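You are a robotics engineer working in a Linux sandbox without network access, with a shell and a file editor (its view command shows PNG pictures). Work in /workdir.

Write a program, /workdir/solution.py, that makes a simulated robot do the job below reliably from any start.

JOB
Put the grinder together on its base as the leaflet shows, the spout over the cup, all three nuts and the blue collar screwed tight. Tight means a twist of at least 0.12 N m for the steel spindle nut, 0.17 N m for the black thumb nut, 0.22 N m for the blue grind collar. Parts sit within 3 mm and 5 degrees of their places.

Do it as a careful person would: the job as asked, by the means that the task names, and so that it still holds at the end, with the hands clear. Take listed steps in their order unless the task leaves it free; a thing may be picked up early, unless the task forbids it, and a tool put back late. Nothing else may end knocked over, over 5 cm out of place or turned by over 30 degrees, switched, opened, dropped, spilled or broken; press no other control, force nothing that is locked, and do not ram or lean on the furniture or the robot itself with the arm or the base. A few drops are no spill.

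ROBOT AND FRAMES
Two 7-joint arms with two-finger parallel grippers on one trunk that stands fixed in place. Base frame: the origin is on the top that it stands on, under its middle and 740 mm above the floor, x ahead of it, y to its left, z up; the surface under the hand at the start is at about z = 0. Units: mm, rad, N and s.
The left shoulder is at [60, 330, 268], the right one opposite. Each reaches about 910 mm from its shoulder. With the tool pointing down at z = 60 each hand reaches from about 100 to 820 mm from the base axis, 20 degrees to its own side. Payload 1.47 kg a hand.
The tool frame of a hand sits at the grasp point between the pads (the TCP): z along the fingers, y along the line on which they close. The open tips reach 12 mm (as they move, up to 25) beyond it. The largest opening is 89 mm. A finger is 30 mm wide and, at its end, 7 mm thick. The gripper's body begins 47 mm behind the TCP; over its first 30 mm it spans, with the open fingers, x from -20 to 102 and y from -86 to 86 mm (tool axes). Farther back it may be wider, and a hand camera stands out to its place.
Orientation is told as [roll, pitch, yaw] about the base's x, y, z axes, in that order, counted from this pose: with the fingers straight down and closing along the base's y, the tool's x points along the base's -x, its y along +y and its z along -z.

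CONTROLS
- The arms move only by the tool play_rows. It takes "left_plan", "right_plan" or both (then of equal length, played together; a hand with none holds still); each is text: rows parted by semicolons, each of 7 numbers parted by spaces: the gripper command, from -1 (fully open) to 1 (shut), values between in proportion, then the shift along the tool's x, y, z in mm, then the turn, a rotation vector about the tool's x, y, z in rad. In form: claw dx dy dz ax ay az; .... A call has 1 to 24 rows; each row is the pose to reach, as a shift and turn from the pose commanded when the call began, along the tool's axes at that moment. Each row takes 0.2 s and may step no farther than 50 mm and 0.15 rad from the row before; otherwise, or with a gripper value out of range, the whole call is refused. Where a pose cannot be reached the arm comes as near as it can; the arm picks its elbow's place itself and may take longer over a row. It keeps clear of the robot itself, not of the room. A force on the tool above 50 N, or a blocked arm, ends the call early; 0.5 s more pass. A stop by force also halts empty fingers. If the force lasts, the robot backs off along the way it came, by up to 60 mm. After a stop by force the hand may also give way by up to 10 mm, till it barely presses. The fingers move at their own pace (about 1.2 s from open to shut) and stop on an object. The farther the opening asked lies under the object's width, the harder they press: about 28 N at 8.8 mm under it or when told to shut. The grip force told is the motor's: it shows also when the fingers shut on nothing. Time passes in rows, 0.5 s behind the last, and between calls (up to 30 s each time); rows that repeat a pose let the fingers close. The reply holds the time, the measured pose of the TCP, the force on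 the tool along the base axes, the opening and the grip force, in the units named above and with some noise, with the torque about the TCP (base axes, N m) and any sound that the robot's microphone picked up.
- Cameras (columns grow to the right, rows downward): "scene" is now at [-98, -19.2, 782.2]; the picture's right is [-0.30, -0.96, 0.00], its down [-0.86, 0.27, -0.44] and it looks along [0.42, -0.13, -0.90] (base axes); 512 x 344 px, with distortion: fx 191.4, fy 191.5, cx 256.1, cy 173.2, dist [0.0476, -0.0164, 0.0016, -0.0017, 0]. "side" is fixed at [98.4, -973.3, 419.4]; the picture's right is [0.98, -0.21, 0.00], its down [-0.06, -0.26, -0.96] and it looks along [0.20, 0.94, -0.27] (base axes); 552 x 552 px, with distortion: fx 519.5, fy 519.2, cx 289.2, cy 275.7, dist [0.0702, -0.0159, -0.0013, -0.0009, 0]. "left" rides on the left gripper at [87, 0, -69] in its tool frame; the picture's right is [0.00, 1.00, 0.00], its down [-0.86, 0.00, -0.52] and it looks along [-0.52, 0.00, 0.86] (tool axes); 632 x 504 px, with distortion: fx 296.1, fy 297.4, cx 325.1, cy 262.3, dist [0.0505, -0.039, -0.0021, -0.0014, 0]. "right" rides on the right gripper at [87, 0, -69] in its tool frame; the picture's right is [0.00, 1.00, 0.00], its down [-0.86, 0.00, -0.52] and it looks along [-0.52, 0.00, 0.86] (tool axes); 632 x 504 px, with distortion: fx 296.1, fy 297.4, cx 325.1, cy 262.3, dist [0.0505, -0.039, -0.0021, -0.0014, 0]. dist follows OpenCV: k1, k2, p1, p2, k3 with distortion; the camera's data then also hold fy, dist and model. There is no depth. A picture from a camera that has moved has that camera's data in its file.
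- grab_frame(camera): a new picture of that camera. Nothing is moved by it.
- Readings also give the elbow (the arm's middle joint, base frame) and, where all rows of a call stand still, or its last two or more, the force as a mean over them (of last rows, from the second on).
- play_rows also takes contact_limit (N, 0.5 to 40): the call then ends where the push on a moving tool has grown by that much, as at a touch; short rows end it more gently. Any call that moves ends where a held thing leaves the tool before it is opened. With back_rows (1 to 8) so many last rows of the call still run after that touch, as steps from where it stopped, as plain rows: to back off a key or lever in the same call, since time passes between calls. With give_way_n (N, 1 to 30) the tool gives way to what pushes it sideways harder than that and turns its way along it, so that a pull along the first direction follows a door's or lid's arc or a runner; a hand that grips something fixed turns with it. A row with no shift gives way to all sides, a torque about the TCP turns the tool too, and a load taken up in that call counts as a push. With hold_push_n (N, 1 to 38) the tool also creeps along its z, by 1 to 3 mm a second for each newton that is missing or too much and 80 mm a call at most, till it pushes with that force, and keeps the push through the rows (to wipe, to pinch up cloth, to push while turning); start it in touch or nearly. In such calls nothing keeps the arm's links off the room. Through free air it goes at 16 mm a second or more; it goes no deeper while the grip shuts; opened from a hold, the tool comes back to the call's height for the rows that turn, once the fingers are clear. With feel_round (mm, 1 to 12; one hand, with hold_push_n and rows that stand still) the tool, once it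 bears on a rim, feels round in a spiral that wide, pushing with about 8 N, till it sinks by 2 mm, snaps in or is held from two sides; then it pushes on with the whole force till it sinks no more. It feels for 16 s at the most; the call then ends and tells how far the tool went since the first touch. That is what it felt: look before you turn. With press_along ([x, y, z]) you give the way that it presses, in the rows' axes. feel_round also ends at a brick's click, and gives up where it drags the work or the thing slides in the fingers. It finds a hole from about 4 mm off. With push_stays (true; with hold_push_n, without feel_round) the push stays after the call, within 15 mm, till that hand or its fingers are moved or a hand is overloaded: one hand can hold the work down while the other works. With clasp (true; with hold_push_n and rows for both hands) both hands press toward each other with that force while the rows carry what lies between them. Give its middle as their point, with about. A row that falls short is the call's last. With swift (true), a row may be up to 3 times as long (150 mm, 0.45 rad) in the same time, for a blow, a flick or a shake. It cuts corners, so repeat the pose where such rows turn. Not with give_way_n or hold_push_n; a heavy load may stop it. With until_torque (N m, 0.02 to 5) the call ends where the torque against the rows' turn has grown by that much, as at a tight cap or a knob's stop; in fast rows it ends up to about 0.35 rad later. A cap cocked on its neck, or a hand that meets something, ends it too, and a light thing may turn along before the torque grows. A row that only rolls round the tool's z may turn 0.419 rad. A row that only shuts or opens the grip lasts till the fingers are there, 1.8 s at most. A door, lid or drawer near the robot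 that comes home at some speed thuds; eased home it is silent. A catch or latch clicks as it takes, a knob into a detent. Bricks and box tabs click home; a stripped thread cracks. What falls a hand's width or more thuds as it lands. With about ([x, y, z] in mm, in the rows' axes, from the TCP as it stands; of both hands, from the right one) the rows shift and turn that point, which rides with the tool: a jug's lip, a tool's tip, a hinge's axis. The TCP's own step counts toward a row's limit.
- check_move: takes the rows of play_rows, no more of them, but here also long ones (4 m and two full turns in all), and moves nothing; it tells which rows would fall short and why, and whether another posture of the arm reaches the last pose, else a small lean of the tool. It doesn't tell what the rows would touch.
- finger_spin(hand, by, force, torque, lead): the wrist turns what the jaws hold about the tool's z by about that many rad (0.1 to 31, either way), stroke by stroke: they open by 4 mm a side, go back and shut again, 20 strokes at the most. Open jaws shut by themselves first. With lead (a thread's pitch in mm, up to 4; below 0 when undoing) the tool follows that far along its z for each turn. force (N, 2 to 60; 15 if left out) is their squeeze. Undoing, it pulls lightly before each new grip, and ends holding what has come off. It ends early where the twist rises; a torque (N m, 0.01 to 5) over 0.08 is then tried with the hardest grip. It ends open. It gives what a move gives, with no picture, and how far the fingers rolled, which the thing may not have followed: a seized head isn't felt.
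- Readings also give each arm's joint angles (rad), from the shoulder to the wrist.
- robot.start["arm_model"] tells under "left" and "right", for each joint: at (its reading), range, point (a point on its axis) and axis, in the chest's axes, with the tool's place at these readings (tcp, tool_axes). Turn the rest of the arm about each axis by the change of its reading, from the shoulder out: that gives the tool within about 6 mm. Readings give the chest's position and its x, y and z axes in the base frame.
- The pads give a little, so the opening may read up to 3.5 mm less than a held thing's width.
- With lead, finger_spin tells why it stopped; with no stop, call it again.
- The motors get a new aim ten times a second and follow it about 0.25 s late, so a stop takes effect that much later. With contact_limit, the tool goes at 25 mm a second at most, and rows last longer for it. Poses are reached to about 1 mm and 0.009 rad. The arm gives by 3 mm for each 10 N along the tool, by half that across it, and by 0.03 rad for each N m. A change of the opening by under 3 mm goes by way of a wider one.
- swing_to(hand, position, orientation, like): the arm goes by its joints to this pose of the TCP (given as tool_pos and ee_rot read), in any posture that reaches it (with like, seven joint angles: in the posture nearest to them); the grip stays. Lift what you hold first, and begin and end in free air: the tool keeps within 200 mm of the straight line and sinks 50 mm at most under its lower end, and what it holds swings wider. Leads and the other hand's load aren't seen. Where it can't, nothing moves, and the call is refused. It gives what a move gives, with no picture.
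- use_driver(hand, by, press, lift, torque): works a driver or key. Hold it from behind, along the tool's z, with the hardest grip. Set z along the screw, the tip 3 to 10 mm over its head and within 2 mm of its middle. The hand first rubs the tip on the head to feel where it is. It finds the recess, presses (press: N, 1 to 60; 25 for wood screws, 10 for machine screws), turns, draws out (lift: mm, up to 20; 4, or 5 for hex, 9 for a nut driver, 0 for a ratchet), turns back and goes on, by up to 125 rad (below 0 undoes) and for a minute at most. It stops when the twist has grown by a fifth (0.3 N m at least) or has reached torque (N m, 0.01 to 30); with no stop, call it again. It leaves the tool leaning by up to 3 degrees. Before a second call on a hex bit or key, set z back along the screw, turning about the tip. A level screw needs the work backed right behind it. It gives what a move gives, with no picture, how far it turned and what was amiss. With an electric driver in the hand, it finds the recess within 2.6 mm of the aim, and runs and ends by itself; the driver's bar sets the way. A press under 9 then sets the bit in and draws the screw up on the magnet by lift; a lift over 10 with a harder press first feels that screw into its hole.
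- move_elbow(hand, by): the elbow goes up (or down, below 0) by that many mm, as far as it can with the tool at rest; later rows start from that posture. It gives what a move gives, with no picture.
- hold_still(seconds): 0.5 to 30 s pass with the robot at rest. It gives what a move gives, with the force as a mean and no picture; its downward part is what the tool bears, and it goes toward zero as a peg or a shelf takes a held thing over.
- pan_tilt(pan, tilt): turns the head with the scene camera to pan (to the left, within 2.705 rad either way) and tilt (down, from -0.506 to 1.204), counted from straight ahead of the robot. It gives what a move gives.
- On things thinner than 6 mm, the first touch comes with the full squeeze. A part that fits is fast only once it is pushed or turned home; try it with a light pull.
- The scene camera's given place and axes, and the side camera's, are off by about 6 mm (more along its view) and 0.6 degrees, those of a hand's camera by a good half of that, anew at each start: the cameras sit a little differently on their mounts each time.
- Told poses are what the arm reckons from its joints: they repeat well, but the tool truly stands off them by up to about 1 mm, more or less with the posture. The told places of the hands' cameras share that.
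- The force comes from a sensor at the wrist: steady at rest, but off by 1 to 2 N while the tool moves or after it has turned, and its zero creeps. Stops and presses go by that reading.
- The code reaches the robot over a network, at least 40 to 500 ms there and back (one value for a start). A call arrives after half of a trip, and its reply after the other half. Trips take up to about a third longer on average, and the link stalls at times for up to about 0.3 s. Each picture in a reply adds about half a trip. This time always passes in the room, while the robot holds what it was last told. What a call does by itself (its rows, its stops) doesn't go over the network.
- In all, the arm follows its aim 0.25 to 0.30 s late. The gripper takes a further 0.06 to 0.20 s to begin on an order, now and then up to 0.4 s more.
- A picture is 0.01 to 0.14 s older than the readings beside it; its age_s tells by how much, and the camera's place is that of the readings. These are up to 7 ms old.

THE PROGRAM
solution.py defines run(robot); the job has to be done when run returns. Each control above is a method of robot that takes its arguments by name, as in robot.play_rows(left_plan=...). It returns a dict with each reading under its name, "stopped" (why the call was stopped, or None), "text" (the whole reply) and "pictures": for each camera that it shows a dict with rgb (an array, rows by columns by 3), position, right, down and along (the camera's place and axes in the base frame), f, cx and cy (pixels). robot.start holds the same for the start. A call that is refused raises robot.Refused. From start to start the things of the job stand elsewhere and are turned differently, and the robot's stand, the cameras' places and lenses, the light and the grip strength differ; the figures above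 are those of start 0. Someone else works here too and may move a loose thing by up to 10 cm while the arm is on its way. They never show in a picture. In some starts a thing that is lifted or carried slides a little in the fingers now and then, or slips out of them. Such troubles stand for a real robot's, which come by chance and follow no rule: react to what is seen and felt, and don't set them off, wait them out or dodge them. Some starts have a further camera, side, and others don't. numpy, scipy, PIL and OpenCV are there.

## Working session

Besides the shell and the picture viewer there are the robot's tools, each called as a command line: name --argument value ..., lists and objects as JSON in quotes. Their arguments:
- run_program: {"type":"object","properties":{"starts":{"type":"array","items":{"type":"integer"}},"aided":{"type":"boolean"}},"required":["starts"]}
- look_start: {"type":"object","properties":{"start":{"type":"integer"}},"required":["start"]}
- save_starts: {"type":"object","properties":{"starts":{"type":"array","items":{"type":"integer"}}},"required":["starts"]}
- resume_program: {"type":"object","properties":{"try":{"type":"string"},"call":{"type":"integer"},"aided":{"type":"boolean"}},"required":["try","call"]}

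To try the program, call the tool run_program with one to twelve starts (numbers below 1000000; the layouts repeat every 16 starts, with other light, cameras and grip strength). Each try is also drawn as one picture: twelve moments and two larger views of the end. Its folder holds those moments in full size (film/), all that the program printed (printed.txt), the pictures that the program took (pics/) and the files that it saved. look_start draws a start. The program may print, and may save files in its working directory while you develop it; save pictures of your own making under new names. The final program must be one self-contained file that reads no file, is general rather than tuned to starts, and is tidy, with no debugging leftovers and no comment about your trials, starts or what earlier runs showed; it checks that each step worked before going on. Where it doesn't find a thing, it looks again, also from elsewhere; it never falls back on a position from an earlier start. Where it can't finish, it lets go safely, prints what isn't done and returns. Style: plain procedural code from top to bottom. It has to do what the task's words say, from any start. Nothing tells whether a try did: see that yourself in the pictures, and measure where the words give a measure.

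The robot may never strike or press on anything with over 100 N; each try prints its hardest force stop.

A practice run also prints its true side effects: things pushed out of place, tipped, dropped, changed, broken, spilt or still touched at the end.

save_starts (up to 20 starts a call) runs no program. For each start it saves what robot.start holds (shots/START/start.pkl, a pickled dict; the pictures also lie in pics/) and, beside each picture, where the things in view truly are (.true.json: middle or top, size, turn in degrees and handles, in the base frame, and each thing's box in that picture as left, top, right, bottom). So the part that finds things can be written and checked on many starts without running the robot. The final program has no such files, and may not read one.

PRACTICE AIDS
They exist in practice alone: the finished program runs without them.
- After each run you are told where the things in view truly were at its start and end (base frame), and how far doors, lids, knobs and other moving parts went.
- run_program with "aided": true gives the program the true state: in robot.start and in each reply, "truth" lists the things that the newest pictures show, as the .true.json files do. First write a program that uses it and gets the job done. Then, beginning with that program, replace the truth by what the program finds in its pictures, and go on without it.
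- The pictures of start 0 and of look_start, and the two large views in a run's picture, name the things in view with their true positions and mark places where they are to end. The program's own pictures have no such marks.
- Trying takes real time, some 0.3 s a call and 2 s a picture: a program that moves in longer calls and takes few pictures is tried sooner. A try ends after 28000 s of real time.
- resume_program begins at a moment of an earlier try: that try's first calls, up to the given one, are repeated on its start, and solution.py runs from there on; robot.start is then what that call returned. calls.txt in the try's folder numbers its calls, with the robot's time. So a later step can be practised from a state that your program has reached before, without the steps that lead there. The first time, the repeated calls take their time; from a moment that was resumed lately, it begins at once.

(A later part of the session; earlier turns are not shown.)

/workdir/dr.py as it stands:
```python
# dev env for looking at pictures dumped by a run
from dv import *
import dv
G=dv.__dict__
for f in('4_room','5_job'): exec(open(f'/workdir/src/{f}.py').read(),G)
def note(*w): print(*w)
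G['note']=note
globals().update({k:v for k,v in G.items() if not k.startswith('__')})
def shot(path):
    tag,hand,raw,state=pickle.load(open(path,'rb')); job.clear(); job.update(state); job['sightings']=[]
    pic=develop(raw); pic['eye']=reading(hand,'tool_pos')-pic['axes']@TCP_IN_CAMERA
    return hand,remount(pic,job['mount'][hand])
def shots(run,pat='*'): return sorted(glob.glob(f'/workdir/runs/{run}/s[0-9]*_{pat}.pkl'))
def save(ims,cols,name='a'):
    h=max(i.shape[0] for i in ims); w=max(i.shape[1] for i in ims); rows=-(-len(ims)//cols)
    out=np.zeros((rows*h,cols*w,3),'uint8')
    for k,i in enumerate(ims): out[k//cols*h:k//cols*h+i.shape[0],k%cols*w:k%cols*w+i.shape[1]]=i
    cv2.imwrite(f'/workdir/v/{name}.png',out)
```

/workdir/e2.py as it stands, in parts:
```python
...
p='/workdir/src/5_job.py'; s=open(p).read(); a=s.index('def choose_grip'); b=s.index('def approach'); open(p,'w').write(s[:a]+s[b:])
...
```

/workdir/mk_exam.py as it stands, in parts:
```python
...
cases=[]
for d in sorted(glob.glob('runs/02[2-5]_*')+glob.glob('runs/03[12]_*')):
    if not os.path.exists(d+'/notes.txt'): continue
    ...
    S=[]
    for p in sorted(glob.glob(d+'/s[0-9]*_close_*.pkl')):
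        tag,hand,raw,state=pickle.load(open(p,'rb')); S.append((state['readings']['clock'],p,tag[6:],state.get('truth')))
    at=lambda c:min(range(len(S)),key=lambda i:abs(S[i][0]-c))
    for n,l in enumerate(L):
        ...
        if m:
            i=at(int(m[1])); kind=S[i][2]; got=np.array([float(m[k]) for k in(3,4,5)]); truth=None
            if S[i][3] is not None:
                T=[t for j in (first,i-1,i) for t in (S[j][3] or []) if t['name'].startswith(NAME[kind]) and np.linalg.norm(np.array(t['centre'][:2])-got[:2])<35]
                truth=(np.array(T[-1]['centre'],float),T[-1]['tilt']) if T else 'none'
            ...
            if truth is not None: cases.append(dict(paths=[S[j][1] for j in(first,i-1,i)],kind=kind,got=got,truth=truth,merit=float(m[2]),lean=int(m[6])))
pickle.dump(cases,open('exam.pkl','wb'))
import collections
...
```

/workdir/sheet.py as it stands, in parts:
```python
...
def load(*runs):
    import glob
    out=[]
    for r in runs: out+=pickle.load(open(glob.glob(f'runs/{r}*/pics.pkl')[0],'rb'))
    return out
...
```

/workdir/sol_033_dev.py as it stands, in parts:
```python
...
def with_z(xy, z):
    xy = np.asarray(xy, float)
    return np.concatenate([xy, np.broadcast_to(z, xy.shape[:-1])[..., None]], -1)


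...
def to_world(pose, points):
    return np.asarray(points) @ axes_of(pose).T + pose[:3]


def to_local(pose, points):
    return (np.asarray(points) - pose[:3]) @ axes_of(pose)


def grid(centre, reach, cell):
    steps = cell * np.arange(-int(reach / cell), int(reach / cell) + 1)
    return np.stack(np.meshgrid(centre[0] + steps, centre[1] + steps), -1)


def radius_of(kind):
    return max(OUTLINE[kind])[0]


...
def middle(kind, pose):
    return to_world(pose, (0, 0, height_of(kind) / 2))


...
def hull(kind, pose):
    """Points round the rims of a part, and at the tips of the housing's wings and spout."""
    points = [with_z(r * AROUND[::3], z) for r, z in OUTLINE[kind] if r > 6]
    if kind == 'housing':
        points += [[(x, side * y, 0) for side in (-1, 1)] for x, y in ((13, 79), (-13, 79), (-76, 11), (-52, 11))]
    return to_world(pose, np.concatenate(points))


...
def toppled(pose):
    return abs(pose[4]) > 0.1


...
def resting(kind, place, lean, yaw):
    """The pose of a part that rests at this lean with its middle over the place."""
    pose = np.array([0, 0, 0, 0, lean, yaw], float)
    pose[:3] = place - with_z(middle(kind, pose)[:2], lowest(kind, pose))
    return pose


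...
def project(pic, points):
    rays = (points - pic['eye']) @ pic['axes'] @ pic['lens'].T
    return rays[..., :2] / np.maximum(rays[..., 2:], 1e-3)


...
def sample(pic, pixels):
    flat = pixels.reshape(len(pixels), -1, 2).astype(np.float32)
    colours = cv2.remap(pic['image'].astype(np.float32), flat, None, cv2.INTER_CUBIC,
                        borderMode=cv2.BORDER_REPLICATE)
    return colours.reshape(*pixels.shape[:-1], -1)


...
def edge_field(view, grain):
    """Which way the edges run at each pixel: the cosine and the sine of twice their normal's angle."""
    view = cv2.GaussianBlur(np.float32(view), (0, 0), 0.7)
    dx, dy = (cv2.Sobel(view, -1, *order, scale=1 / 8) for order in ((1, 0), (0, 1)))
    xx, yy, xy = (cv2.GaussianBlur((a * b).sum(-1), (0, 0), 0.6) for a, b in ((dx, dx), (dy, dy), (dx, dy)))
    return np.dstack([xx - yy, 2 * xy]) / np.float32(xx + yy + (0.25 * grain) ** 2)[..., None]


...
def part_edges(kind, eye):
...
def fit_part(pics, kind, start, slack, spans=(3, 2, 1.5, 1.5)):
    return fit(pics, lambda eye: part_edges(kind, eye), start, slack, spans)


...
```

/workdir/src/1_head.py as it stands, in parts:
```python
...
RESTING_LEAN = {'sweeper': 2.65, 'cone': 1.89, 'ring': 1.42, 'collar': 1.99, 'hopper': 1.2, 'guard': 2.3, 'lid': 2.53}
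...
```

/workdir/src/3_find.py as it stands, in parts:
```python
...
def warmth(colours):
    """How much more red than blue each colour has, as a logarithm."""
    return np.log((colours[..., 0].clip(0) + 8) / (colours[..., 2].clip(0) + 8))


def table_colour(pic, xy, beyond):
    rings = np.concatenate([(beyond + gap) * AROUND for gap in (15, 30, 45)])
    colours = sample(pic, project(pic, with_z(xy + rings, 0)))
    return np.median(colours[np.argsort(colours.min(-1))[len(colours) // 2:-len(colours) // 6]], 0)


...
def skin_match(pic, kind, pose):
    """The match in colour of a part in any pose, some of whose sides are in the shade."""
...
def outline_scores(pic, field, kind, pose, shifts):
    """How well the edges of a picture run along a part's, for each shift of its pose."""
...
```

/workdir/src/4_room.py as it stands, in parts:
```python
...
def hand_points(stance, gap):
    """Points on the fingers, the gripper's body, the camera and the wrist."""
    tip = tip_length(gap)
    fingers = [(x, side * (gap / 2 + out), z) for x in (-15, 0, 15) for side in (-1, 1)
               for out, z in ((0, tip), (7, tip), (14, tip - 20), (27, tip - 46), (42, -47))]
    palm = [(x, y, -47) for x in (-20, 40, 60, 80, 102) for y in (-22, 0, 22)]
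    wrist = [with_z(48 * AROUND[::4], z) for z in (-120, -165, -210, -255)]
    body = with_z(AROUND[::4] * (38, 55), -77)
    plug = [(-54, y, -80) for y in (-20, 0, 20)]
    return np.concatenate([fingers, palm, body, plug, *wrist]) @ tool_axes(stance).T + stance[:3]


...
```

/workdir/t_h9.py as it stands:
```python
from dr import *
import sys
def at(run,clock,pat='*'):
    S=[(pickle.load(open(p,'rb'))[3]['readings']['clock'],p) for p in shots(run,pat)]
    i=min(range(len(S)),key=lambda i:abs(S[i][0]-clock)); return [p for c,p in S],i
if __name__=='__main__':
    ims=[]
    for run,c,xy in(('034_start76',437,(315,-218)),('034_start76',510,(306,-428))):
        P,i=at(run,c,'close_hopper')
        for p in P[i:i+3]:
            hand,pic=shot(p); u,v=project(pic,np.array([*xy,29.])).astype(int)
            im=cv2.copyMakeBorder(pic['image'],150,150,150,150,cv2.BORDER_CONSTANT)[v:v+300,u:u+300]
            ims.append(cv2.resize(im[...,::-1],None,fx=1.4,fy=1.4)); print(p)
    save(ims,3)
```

View /workdir/v/a.png

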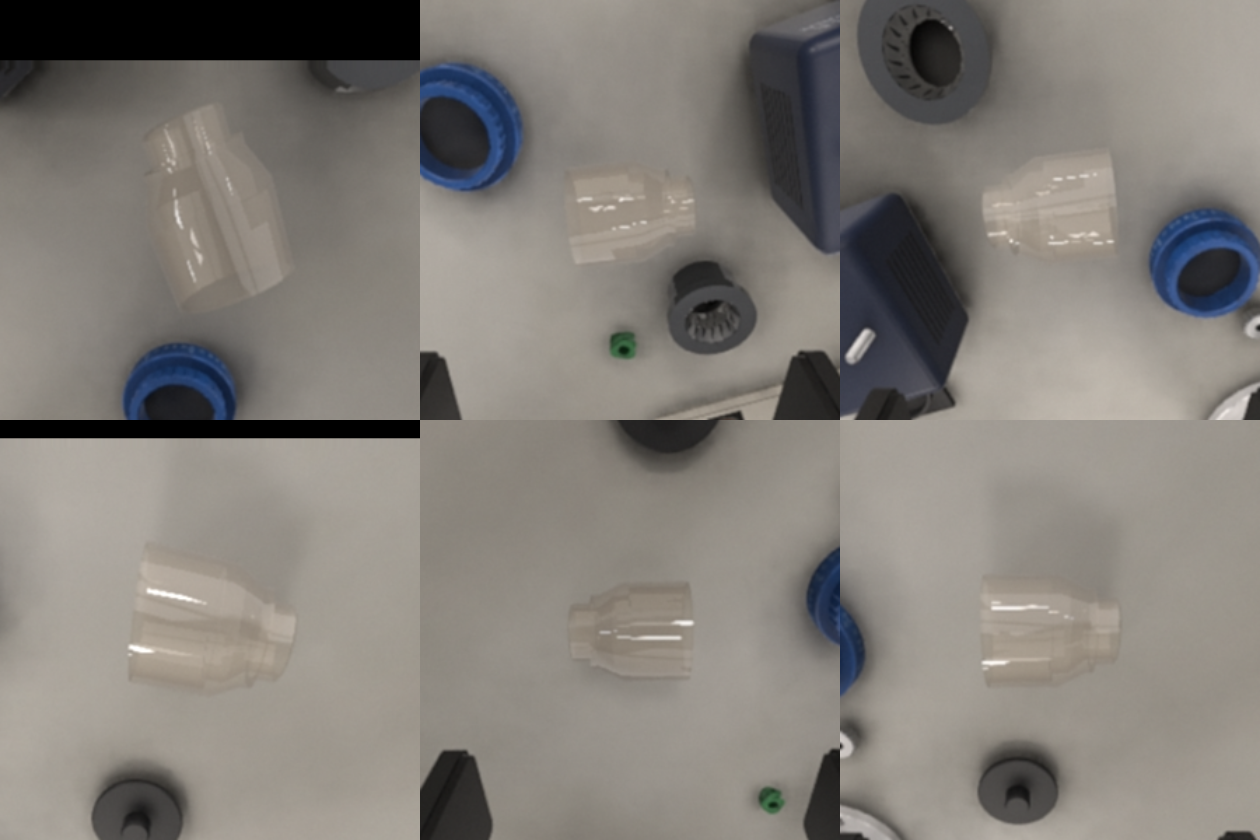

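```bash
cd /workdir && grep -n -B12 -A12 "passed its limit" runs/034_start76/replies.txt | cut -c1-420 | head -40
```

```text
1275-right_ee_rot: [-0.002, 0.0, 1.598]
1276-right_force: [0.3, -0.3, -0.4]
1277-right_torque: [0.05, 0.04, 0.0]
1278-right_finger_gap: 36.8
1279-right_gripper_force: 0.1
1280-right_joint angles: [0.382, -0.143, 0.302, 2.889, 0.106, 0.391, 2.126]
1281-right_elbow: [61.0, -312.9, 564.9]
1282-right joints allow a turn about the tool's z of: [1.047, -5.411]
1283-chest position: [0.1, 0.0, 267.9]
1284-chest axes: [[1.0, 0.0, 0.0], [0.0, 1.0, 0.0], [0.0, 0.0, 1.0]]
1285-head pan, tilt: [-0.086, 1.171]
1286-stops so far: 1, the hardest at 50 N
1287:stopped in row 5 (right hand): the force on the tool passed its limit at 50 N (the readings are from after the stop); the commanded pose is now the measured one
1288-
1289->>> play_rows {'right_plan': '0.1667 0.2376 -0.1416 3.9207 -0.0020 0.0000 0.0022; 0.1667 0.2376 -0.1416 3.9207 -0.0020 0.0000 0.0022', 'contact_limit': 4}
1290-clock: 173.3
1291-left_tool_pos: [259.0, 497.3, 330.0]
1292-left_ee_rot: [-0.005, 0.005, -2.445]
1293-left_force: [0.1, 1.4, -0.9]
1294-left_torque: [-0.2, 0.02, -0.02]
1295-left_finger_gap: 88.8
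1296-left_gripper_force: 0.0
1297-left_joint angles: [-0.267, -0.799, -0.272, 2.375, -0.201, 1.543, 0.243]
1298-left_elbow: [-112.1, 298.0, 508.9]
1299-right_tool_pos: [289.6, -153.5, 31.4]
```

```bash
cd /workdir && sed -n 1235,1275p runs/034_start76/replies.txt | grep ">>>\|right_tool_pos\|clock" | cut -c1-600; cat > t_h10.py <<'E'
from t_h9 import *
import dr
def cands(pics,kind,place,steps):
    def best_shift(pose, shifts):
        scores = np.mean([outline_scores(*view, kind, pose, shifts) for view in zip(pics, fields)], 0)
        return pose + np.r_[shifts[scores.argmax()], 0, 0, 0], scores.max()
    fields = [cv2.GaussianBlur(edge_field(pic['image'], pic['grain']), (0, 0),0.6 * pic['lens'][0, 0] / np.linalg.norm(pic['eye'] - place)) for pic in pics]
    shifts = with_z(grid((0, 0), 0.6 * radius_of(kind) + 5, 1.5), 0).reshape(-1, 3)
    leans, lying = np.linspace(0, np.pi, steps + 1), RESTING_LEAN.get(kind, np.pi / 2)
    leans[abs(leans - lying).argmin()] = lying
    out=[]
    for lean in leans:
        aslant = np.sin(lean) > 0.1
        yaws = np.linspace(0, 2 * np.pi, 5 * steps if aslant else 1, endpoint=False)
        poses, scores = zip(*(best_shift(resting(kind, place, lean, yaw), shifts) for yaw in yaws))
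        peaks = scores == maximum_filter(scores, 3, mode='wrap')
        for pose in np.array(poses)[peaks if abs(lean - lying) < 0.45 else [np.argmax(scores)]]:
            slack = [2, 2, 3 * (len(pics) > 1), 0, 0.15 * aslant, 0.1 * aslant]
            pose, quality = fit_part(pics, kind, pose, slack, (6, 4, 3, 2, 1.5))
            pose[4] *= toppled(pose)
            s=best_shift(pose, np.zeros((1, 3)))[1]
            out.append((np.cbrt(s*quality**2)*skin_match(pics[0],kind,pose)*(1-.1*aslant),s,quality,skin_match(pics[0],kind,pose),pose))
    return sorted(out,key=lambda o:-o[0])
if __name__=='__main__':
  for run,c,xy,at0 in(('034_start76',437,(315,-218),(301,-225)),('034_start76',510,(306,-428),(280,-429)),('034_start76',577,(306,-428),(277,-427))):
    P,i=at(run,c,'close_hopper'); pics=[shot(p)[1] for p in P[i:i+3]]
    print(run,c)
    for m,s,q,k,pose in cands(pics,'hopper',np.array([*at0,0.]),8)[:7]:
        print('  ',*np.round([m,s,q,k],2),(middle('hopper',pose)-(*xy,29)).round(),np.degrees(pose[4:]).round())
E
python3 t_h10.py
```

```text
>>> play_rows {'right_plan': '0.1667 0.0048 -0.0877 11.1648 0.0050 0.0000 -0.0007; 0.1667 0.0096 -0.1754 22.3295 0.0050 0.0000 -0.0014; 0.1667 0.0144 -0.2632 33.4943 0.0050 0.0000 -0.0022; 0.1667 0.0192 -0.3509 44.6590 0.0050 0.0000 -0.0029; 0.1667 0.0240 -0.4386 55.8238 0.0050 0.0000 -0.0036; 0.1667 0.0288 -0.5263 66.9885 0.0050 0.0000 -0.0043; 0.1667 0.0336 -0.6140 78.1533 0.0050 0.0000 -0.0051; 0.1667 0.0384 -0.7017 89.3181 0.0050 0.0000 -0.0058; 0.1667 0.0384 -0.7017 89.3181 0.0050 0.0000 -0.0058', 'contact_limit': 8}
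clock: 170.7
right_tool_pos: [289.7, -153.7, 46.6]
>>> play_rows {'right_plan': '0.1667 -0.0001 -0.0292 4.7802 -0.0020 -0.0005 0.0005; 0.1667 -0.0003 -0.0583 9.5604 -0.0020 -0.0010 0.0011; 0.1667 -0.0004 -0.0875 14.3406 -0.0020 -0.0015 0.0017; 0.1667 -0.0006 -0.1166 19.1208 -0.0020 -0.0020 0.0022; 0.1667 -0.0006 -0.1166 19.1208 -0.0020 -0.0020 0.0022', 'contact_limit': 4}
clock: 172.2
right_tool_pos: [289.7, -153.5, 31.4]
034_start76 437
   0.31 0.24 0.24 1.3 [ -5. -11.   3.] [180.   0.]
   0.31 0.32 0.28 1.19 [ -0. -11.   2.] [ 92. 351.]
   0.31 0.23 0.27 1.37 [-1. -9.  7.] [45.  3.]
   0.29 0.3 0.27 1.15 [ 2. -5. 10.] [113. 342.]
   0.27 0.19 0.24 1.37 [  1. -10.   4.] [ 44. 324.]
   0.27 0.21 0.26 1.22 [ -2. -10.   7.] [21. 18.]
   0.25 0.3 0.26 1.04 [-24.   2.  -1.] [ 68. 161.]
034_start76 510
   0.4 0.38 0.32 1.31 [-15.   3.   1.] [ 89. 198.]
   0.4 0.36 0.3 1.38 [-4.  7.  1.] [70. 17.]
   0.38 0.38 0.28 1.39 [-31.   5.   1.] [ 68. 199.]
   0.34 0.22 0.27 1.37 [-5. 12.  4.] [180.   0.]
   0.34 0.37 0.3 1.19 [-15.   3.  -2.] [91. 18.]
   0.33 0.27 0.27 1.38 [-5. 11.  6.] [45.  7.]
   0.32 0.22 0.28 1.38 [-6.  8.  7.] [ 23. 210.]
034_start76 577
   0.36 0.31 0.28 1.38 [-7.  6. -0.] [67. 17.]
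   0.35 0.38 0.29 1.24 [-14.   5.  -1.] [ 89. 207.]
   0.35 0.21 0.28 1.38 [-10.  13.   2.] [180.   0.]
   0.31 0.25 0.26 1.34 [-17.   7.   6.] [ 45. 208.]
   0.29 0.37 0.27 1.1 [-32.   2.  -1.] [ 69. 206.]
   0.29 0.19 0.26 1.34 [-8.  8. 10.] [ 22. 188.]
   0.28 0.38 0.28 0.99 [-15.   4.  -1.] [88. 17.]
```

```bash
cd /workdir && cat > t_h11.py <<'E'
from t_h10 import *
ims=[]
for run,c,xy in(('034_start76',437,(315,-218)),('034_start76',510,(306,-428))):
    P,i=at(run,c,'close_hopper'); pics=[shot(p)[1] for p in P[i:i+3]]
    C=cands(pics,'hopper',np.array([*xy,0.]),8)
    for m,s,q,k,pose in C[:4]: print('  ',*np.round([m,s,q,k],2),(middle('hopper',pose)-(*xy,29)).round(),np.degrees(pose[4:]).round())
    for pic in pics:
        pose=C[0][-1]; u,v=project(pic,np.array([*xy,29.])).astype(int)
        big=cv2.resize(pic['image'][...,::-1],None,fx=2,fy=2,interpolation=cv2.INTER_CUBIC)
        cur,seen=part_edges('hopper',to_local(pose,pic['eye']))
        for x,y in project(pic,to_world(pose,cur)).reshape(-1,2)[::2]: cv2.circle(big,(int(2*x+.5),int(2*y+.5)),0,(0,0,255),-1)
        cv2.circle(big,(2*u,2*v),3,(255,0,0),-1)
        ims.append(cv2.copyMakeBorder(big,200,200,200,200,cv2.BORDER_CONSTANT)[2*v:2*v+400,2*u:2*u+400])
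save(ims,3)
E
python3 t_h11.py
```

```text
   0.36 0.32 0.28 1.36 [ 12. -12.  -2.] [ 70. 349.]
   0.31 0.31 0.28 1.2 [ -0. -11.   1.] [ 92. 352.]
   0.29 0.24 0.27 1.27 [-1. -9.  7.] [45.  3.]
   0.29 0.23 0.23 1.27 [ -5. -10.   4.] [180.   0.]
   0.39 0.35 0.3 1.38 [-4.  7.  1.] [70. 18.]
   0.39 0.38 0.31 1.28 [-15.   3.   0.] [ 89. 198.]
   0.37 0.37 0.3 1.29 [-15.   3.  -2.] [91. 18.]
   0.37 0.35 0.27 1.39 [-1.  6. 11.] [112.  27.]
```

View /workdir/v/a.png

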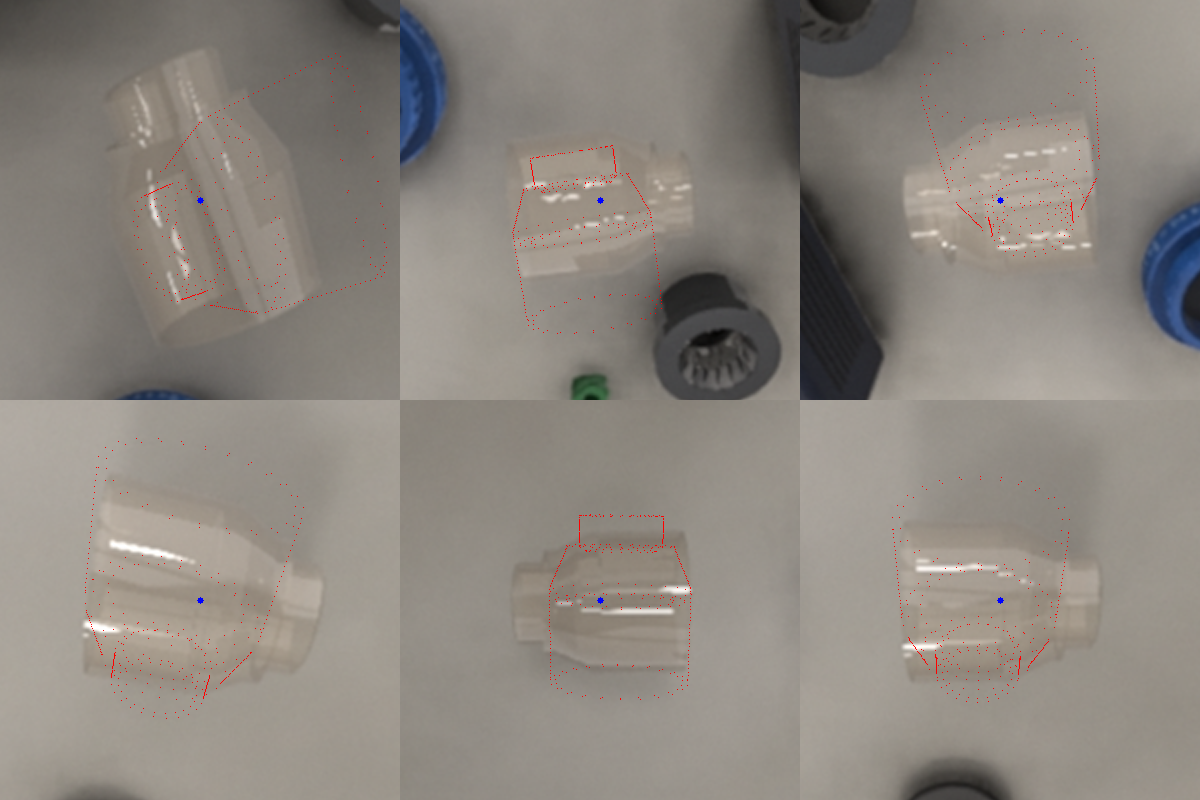

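```bash
cd /workdir && sed -e "s/glob.glob('runs\/03\[12\]_\*')/glob.glob('runs\/03[1-4]_*')/" -e "s/exam.pkl/exam2.pkl/" -e "s/'\/s\[0-9\]\*_close_\*.pkl'/'\/s[0-9]*_close_hopper.pkl'/" mk_exam.py > mk_exam2.py && python3 - <<'E'
import re
s=open('/workdir/mk_exam2.py').read()
s=s.replace("    at=lambda","    if not S: continue\n    at=lambda").replace("kind=S[i][2];","kind=S[i][2]\n            if abs(S[i][0]-int(m[1]))>3: continue\n           ")
open('/workdir/mk_exam2.py','w').write(s)
E
python3 mk_exam2.py && python3 - <<'E'
import pickle
C=pickle.load(open('/workdir/exam2.pkl','rb'))
print([(c['paths'][0][5:16],c['truth'][1],round(c['truth'][0][2]),c['lean'],c['merit']) for c in C if not isinstance(c['truth'],str)])
E
```

```text
Counter({('hopper', True): 146, ('hopper', False): 65})
[('022_start62', 0, 33, 0, 0.58), ('023_start0/', 90, 29, 88, 0.23), ('023_start0/', 69, 28, 69, 0.31), ('023_start0/', 69, 28, 112, 0.29), ('023_start10', 0, 34, 0, 0.51), ('023_start12', 69, 29, 69, 0.29), ('023_start12', 0, 34, 0, 0.4), ('023_start2/', 69, 28, 73, 0.28), ('023_start5/', 69, 29, 69, 0.38), ('023_start5/', 0, 34, 0, 0.56), ('031_start66', 0, 33, 0, 0.36), ('033_start64', 0, 112, 0, 0.41), ('033_start67', 69, 29, 69, 0.28), ('033_start67', 0, 34, 0, 0.42), ('033_start73', 90, 29, 71, 0.21), ('033_start75', 90, 29, 90, 0.38), ('033_start75', 90, 29, 90, 0.41), ('033_start75', 0, 34, 0, 0.55), ('033_start76', 69, 29, 69, 0.47), ('033_start76', 0, 34, 0, 0.48), ('033_start77', 69, 29, 69, 0.32), ('033_start77', 0, 34, 0, 0.45), ('034_start64', 69, 29, 69, 0.48), ('034_start64', 0, 34, 0, 0.66), ('034_start64', 0, 34, 0, 0.67), ('034_start64', 69, 29, 69, 0.41), ('034_start64', 0, 34, 0, 0.75), ('034_start66', 0, 34, 0, 0.55), ('034_start66', 0, 34, 0, 0.49), ('034_start68',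 69, 28, 69, 0.61), ('034_start68', 69, 28, 69, 0.63), ('034_start68', 69, 28, 69, 0.62), ('034_start68', 69, 28, 69, 0.63), ('034_start68', 69, 28, 69, 0.6), ('034_start68', 69, 28, 69, 0.61), ('034_start68', 90, 29, 90, 0.51), ('034_start68', 90, 29, 89, 0.53), ('034_start68', 90, 29, 89, 0.55), ('034_start68', 90, 29, 90, 0.61), ('034_start69', 69, 29, 180, 0.34), ('034_start69', 69, 29, 69, 0.38), ('034_start69', 0, 34, 0, 0.33), ('034_start69', 0, 34, 0, 0.35), ('034_start69', 69, 29, 69, 0.41), ('034_start69', 0, 34, 0, 0.49), ('034_start70', 69, 28, 69, 0.51), ('034_start70', 69, 28, 69, 0.5), ('034_start70', 90, 29, 90, 0.41), ('034_start70', 90, 29, 90, 0.51), ('034_start70', 0, 34, 0, 0.66), ('034_start73', 72, 28, 72, 0.45), ('034_start73', 0, 34, 0, 0.41), ('034_start73', 0, 34, 0, 0.39), ('034_start73', 69, 29, 69, 0.4), ('034_start73', 0, 34, 0, 0.5), ('034_start76', 0, 34, 0, 0.53), ('034_start76', 0, 34, 0, 0.46), ('034_start76', 90, 29, 180, 0.32), ('034_start76', 90, 29, 68, 0.4), ('034_start76', 90, 29, 70, 0.35), ('034_start76', 69, 29, 69, 0.62), ('034_start76', 0, 34, 0, 0.72), ('034_start78', 0, 34, 0, 0.46), ('034_start78', 0, 34, 0, 0.42), ('034_start78', 0, 34, 0, 0.33)]
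```

```bash
cd /workdir && cat > t_h12.py <<'E'
from dr import *
import sys
from multiprocessing import Pool
C=pickle.load(open('exam2.pkl','rb'))
pos=[c for c in C if not isinstance(c['truth'],str)]; neg=sorted([c for c in C if isinstance(c['truth'],str)],key=lambda c:-c['merit'])
D=[pos[i] for i in (1,7,14,15,22,35,39,41,47,51,57,58,59,65,12)]+neg[:3]
def variant(pics,place,steps,gain=500,grain=3,blur=1.0):
    kind='hopper'; real=pics[0]
    pics=[dict(p,image=np.dstack(3*[cv2.GaussianBlur(np.float32(gain*warmth(np.float32(p['image']))),(0,0),blur)]),grain=grain) for p in pics]
    def best_shift(pose, shifts):
        scores = np.mean([outline_scores(*view, kind, pose, shifts) for view in zip(pics, fields)], 0)
        return pose + np.r_[shifts[scores.argmax()], 0, 0, 0], scores.max()
    fields = [cv2.GaussianBlur(edge_field(pic['image'], pic['grain']), (0, 0),0.6 * pic['lens'][0, 0] / np.linalg.norm(pic['eye'] - place)) for pic in pics]
    shifts = with_z(grid((0, 0), 0.6 * radius_of(kind) + 5, 1.5), 0).reshape(-1, 3)
    leans, lying = np.linspace(0, np.pi, steps + 1), RESTING_LEAN.get(kind, np.pi / 2)
    leans[abs(leans - lying).argmin()] = lying
    out=[]
    for lean in leans:
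        aslant = np.sin(lean) > 0.1
        yaws = np.linspace(0, 2 * np.pi, 5 * steps if aslant else 1, endpoint=False)
        poses, scores = zip(*(best_shift(resting(kind, place, lean, yaw), shifts) for yaw in yaws))
        peaks = scores == maximum_filter(scores, 3, mode='wrap')
        for pose in np.array(poses)[peaks if abs(lean - lying) < 0.45 else [np.argmax(scores)]]:
            slack = [2, 2, 3 * (len(pics) > 1), 0, 0.15 * aslant, 0.1 * aslant]
            pose, quality = fit_part(pics, kind, pose, slack, (6, 4, 3, 2, 1.5))
            pose[4] *= toppled(pose)
            s=best_shift(pose, np.zeros((1, 3)))[1]
            out.append((np.cbrt(s*quality**2)*skin_match(real,kind,pose)*(1-.1*aslant),pose))
    return max(out,key=lambda o:o[0])
def one(a):
    c,opt=a; pics=[shot(p)[1] for p in c['paths']]; neg=isinstance(c['truth'],str); t=c['got'] if neg else c['truth'][0]
    m,pose=variant(pics,np.array([t[0]+5,t[1]-4,0]),8,**opt)
    return f"{c['paths'][0][5:22]} {'neg' if neg else c['truth'][1]} was {c['lean']} {c['merit']} -> {m:.2f} lean {pose[4]*57.3:.0f} err {np.linalg.norm(middle('hopper',pose)[:2]-t[:2]):.1f}"
if __name__=='__main__':
    if sys.argv[1]=='show':
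        ims=[]
        for c in D[:15]:
            pic=shot(c['paths'][1])[1]; u,v=project(pic,c['truth'][0]).astype(int)
            w=cv2.GaussianBlur(np.float32(warmth(np.float32(pic['image']))),(0,0),1.); w=np.uint8(np.clip((w-np.median(w))*1000+100,0,255))
            ims.append(np.dstack(3*[cv2.copyMakeBorder(w,100,100,100,100,cv2.BORDER_CONSTANT)[v:v+200,u:u+200]]))
        save(ims,5); sys.exit()
    for a in sys.argv[1:]:
        with Pool(2) as P: print(a,*P.map(one,[(c,eval(a)) for c in D],chunksize=1),sep='\n')
E
python3 t_h12.py show
```

```text
Traceback (most recent call last):
  File "/workdir/t_h12.py", line 6, in <module>
    D=[pos[i] for i in (1,7,14,15,22,35,39,41,47,51,57,58,59,65,12)]+neg[:3]
       ~~~^^^
IndexError: list index out of range
```

```bash
cd /workdir && sed -i 's/57,58,59,65,12)/57,58,59,64,12)/' t_h12.py && python3 t_h12.py show && (time python3 t_h12.py "{}")
```

```text
{}
023_start0/s355_c 90 was 88 0.23 -> 0.32 lean 90 err 0.8
023_start2/s505_c 69 was 73 0.28 -> 0.20 lean 157 err 6.6
033_start73/s216_ 90 was 71 0.21 -> 0.34 lean 90 err 0.4
033_start75/s206_ 90 was 90 0.38 -> 0.40 lean 89 err 0.6
034_start64/s043_ 69 was 69 0.48 -> 0.41 lean 69 err 0.9
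034_start68/s068_ 90 was 90 0.51 -> 0.35 lean 89 err 0.4
034_start69/s040_ 69 was 180 0.34 -> 0.31 lean 111 err 20.1
034_start69/s049_ 0 was 0 0.33 -> 0.28 lean 0 err 1.1
034_start70/s054_ 90 was 90 0.41 -> 0.37 lean 90 err 0.8
034_start73/s045_ 0 was 0 0.41 -> 0.24 lean 0 err 0.3
034_start76/s058_ 90 was 180 0.32 -> 0.21 lean 180 err 12.9
034_start76/s065_ 90 was 68 0.4 -> 0.24 lean 92 err 12.9
034_start76/s069_ 90 was 70 0.35 -> 0.23 lean 88 err 8.9
034_start78/s052_ 0 was 0 0.33 -> 0.26 lean 180 err 6.1
033_start67/s253_ 69 was 69 0.28 -> 0.35 lean 69 err 1.1
034_start66/s083_ neg was 0 0.4 -> 0.39 lean 0 err 2.3
034_start71/s086_ neg was 180 0.38 -> 0.26 lean 0 err 8.0
034_start66/s057_ neg was 180 0.37 -> 0.39 lean 0 err 9.8
real	2m12.537s
user	3m46.693s
sys	0m29.775s
```

```bash
cd /workdir && cat > t_h13.py <<'E'
import t_h12
from t_h12 import *
def variant(pics,place,steps,pen=.6,th=.03,blur=2.):
    kind='hopper'
    def bare(pic):
        tinge=warmth(cv2.GaussianBlur(np.float32(pic['image']),(0,0),blur))-warmth(table_colour(pic,place[:2],radius_of(kind)+10))
        return dict(image=(1-tinge/th).clip(0,1))
    bares=[bare(p) for p in pics]
    def best_shift(pose, shifts):
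        scores = np.mean([outline_scores(*view, kind, pose, shifts) for view in zip(pics, fields)], 0)
        out=np.mean([sample(b,project(p,hull(kind,pose)+shifts[:,None])).mean((1,2)) for p,b in zip(pics,bares)],0)
        scores=scores*(1-out)**pen
        return pose + np.r_[shifts[scores.argmax()], 0, 0, 0], scores.max()
    fields = [cv2.GaussianBlur(edge_field(pic['image'], pic['grain']), (0, 0),0.6 * pic['lens'][0, 0] / np.linalg.norm(pic['eye'] - place)) for pic in pics]
    shifts = with_z(grid((0, 0), 0.6 * radius_of(kind) + 5, 1.5), 0).reshape(-1, 3)
    leans, lying = np.linspace(0, np.pi, steps + 1), RESTING_LEAN.get(kind, np.pi / 2)
    leans[abs(leans - lying).argmin()] = lying
    out=[]
    for lean in leans:
        aslant = np.sin(lean) > 0.1
        yaws = np.linspace(0, 2 * np.pi, 5 * steps if aslant else 1, endpoint=False)
        poses, scores = zip(*(best_shift(resting(kind, place, lean, yaw), shifts) for yaw in yaws))
        peaks = scores == maximum_filter(scores, 3, mode='wrap')
        for pose in np.array(poses)[peaks if abs(lean - lying) < 0.45 else [np.argmax(scores)]]:
            slack = [2, 2, 3 * (len(pics) > 1), 0, 0.15 * aslant, 0.1 * aslant]
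            pose, quality = fit_part(pics, kind, pose, slack, (6, 4, 3, 2, 1.5))
            pose[4] *= toppled(pose)
            s=best_shift(pose, np.zeros((1, 3)))[1]
            out.append((np.cbrt(s*quality**2)*skin_match(pics[0],kind,pose)*(1-.1*aslant),pose))
    return max(out,key=lambda o:o[0])
t_h12.variant=variant
if __name__=='__main__':
    for a in sys.argv[1:]:
        with Pool(2) as P: print(a,*P.map(one,[(c,eval(a)) for c in D],chunksize=1),sep='\n')
E
time python3 t_h13.py "dict(pen=3)"
```

```text
dict(pen=3)
023_start0/s355_c 90 was 88 0.23 -> 0.33 lean 90 err 0.5
023_start2/s505_c 69 was 73 0.28 -> 0.20 lean 159 err 5.1
033_start73/s216_ 90 was 71 0.21 -> 0.40 lean 90 err 0.4
033_start75/s206_ 90 was 90 0.38 -> 0.44 lean 90 err 0.8
034_start64/s043_ 69 was 69 0.48 -> 0.44 lean 69 err 0.6
034_start68/s068_ 90 was 90 0.51 -> 0.49 lean 90 err 0.3
034_start69/s040_ 69 was 180 0.34 -> 0.23 lean 112 err 20.9
034_start69/s049_ 0 was 0 0.33 -> 0.27 lean 0 err 1.4
034_start70/s054_ 90 was 90 0.41 -> 0.37 lean 90 err 0.7
034_start73/s045_ 0 was 0 0.41 -> 0.33 lean 0 err 0.6
034_start76/s058_ 90 was 180 0.32 -> 0.27 lean 70 err 16.8
034_start76/s065_ 90 was 68 0.4 -> 0.31 lean 180 err 12.3
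034_start76/s069_ 90 was 70 0.35 -> 0.30 lean 92 err 0.8
034_start78/s052_ 0 was 0 0.33 -> 0.24 lean 0 err 0.0
033_start67/s253_ 69 was 69 0.28 -> 0.34 lean 69 err 0.8
034_start66/s083_ neg was 0 0.4 -> 0.34 lean 0 err 1.6
034_start71/s086_ neg was 180 0.38 -> 0.28 lean 0 err 9.5
034_start66/s057_ neg was 180 0.37 -> 0.30 lean 180 err 0.8
real	2m47.396s
user	4m49.054s
sys	0m39.603s
```

```bash
cd /workdir && sed -i 's/for x in (-20, 40, 60, 80, 102)/for x in (-23, 40, 60, 80, 102)/' src/4_room.py && python3 build.py 15 && timeout 500 python3 mock.py 0 1 12 2>&1 | tail -8; rm -f replies.txt notes.txt s0*.pkl s1*.pkl; rm -rf src_035; cp -r src src_035
```

```text
1755 lines
     [('sweeper', 155, 0.2, -0.3, 17), ('worm', 139, 0.0, -0.3, 36), ('spindle nut', 118, -0.8, -0.45, 18)]
the spindle nut bears a twist of 0.30 N m
the thumb nut bears a twist of 0.30 N m
the thumb nut bears a twist of 0.30 N m
the collar bears a twist of 0.30 N m
the grinder is put together
12 clock 494 pics 120 cpu 14.0 base [(0.64, array([ 6., -1.,  0.]))] stock [15]
     [('spindle nut', 125, -0.6, -0.45, 27), ('seal', 191, 0.0, -0.15, 98), ('guard', 114, 0.8, -0.45, 20), ('lid', 172, 0.4, -0.3, 78)]
```

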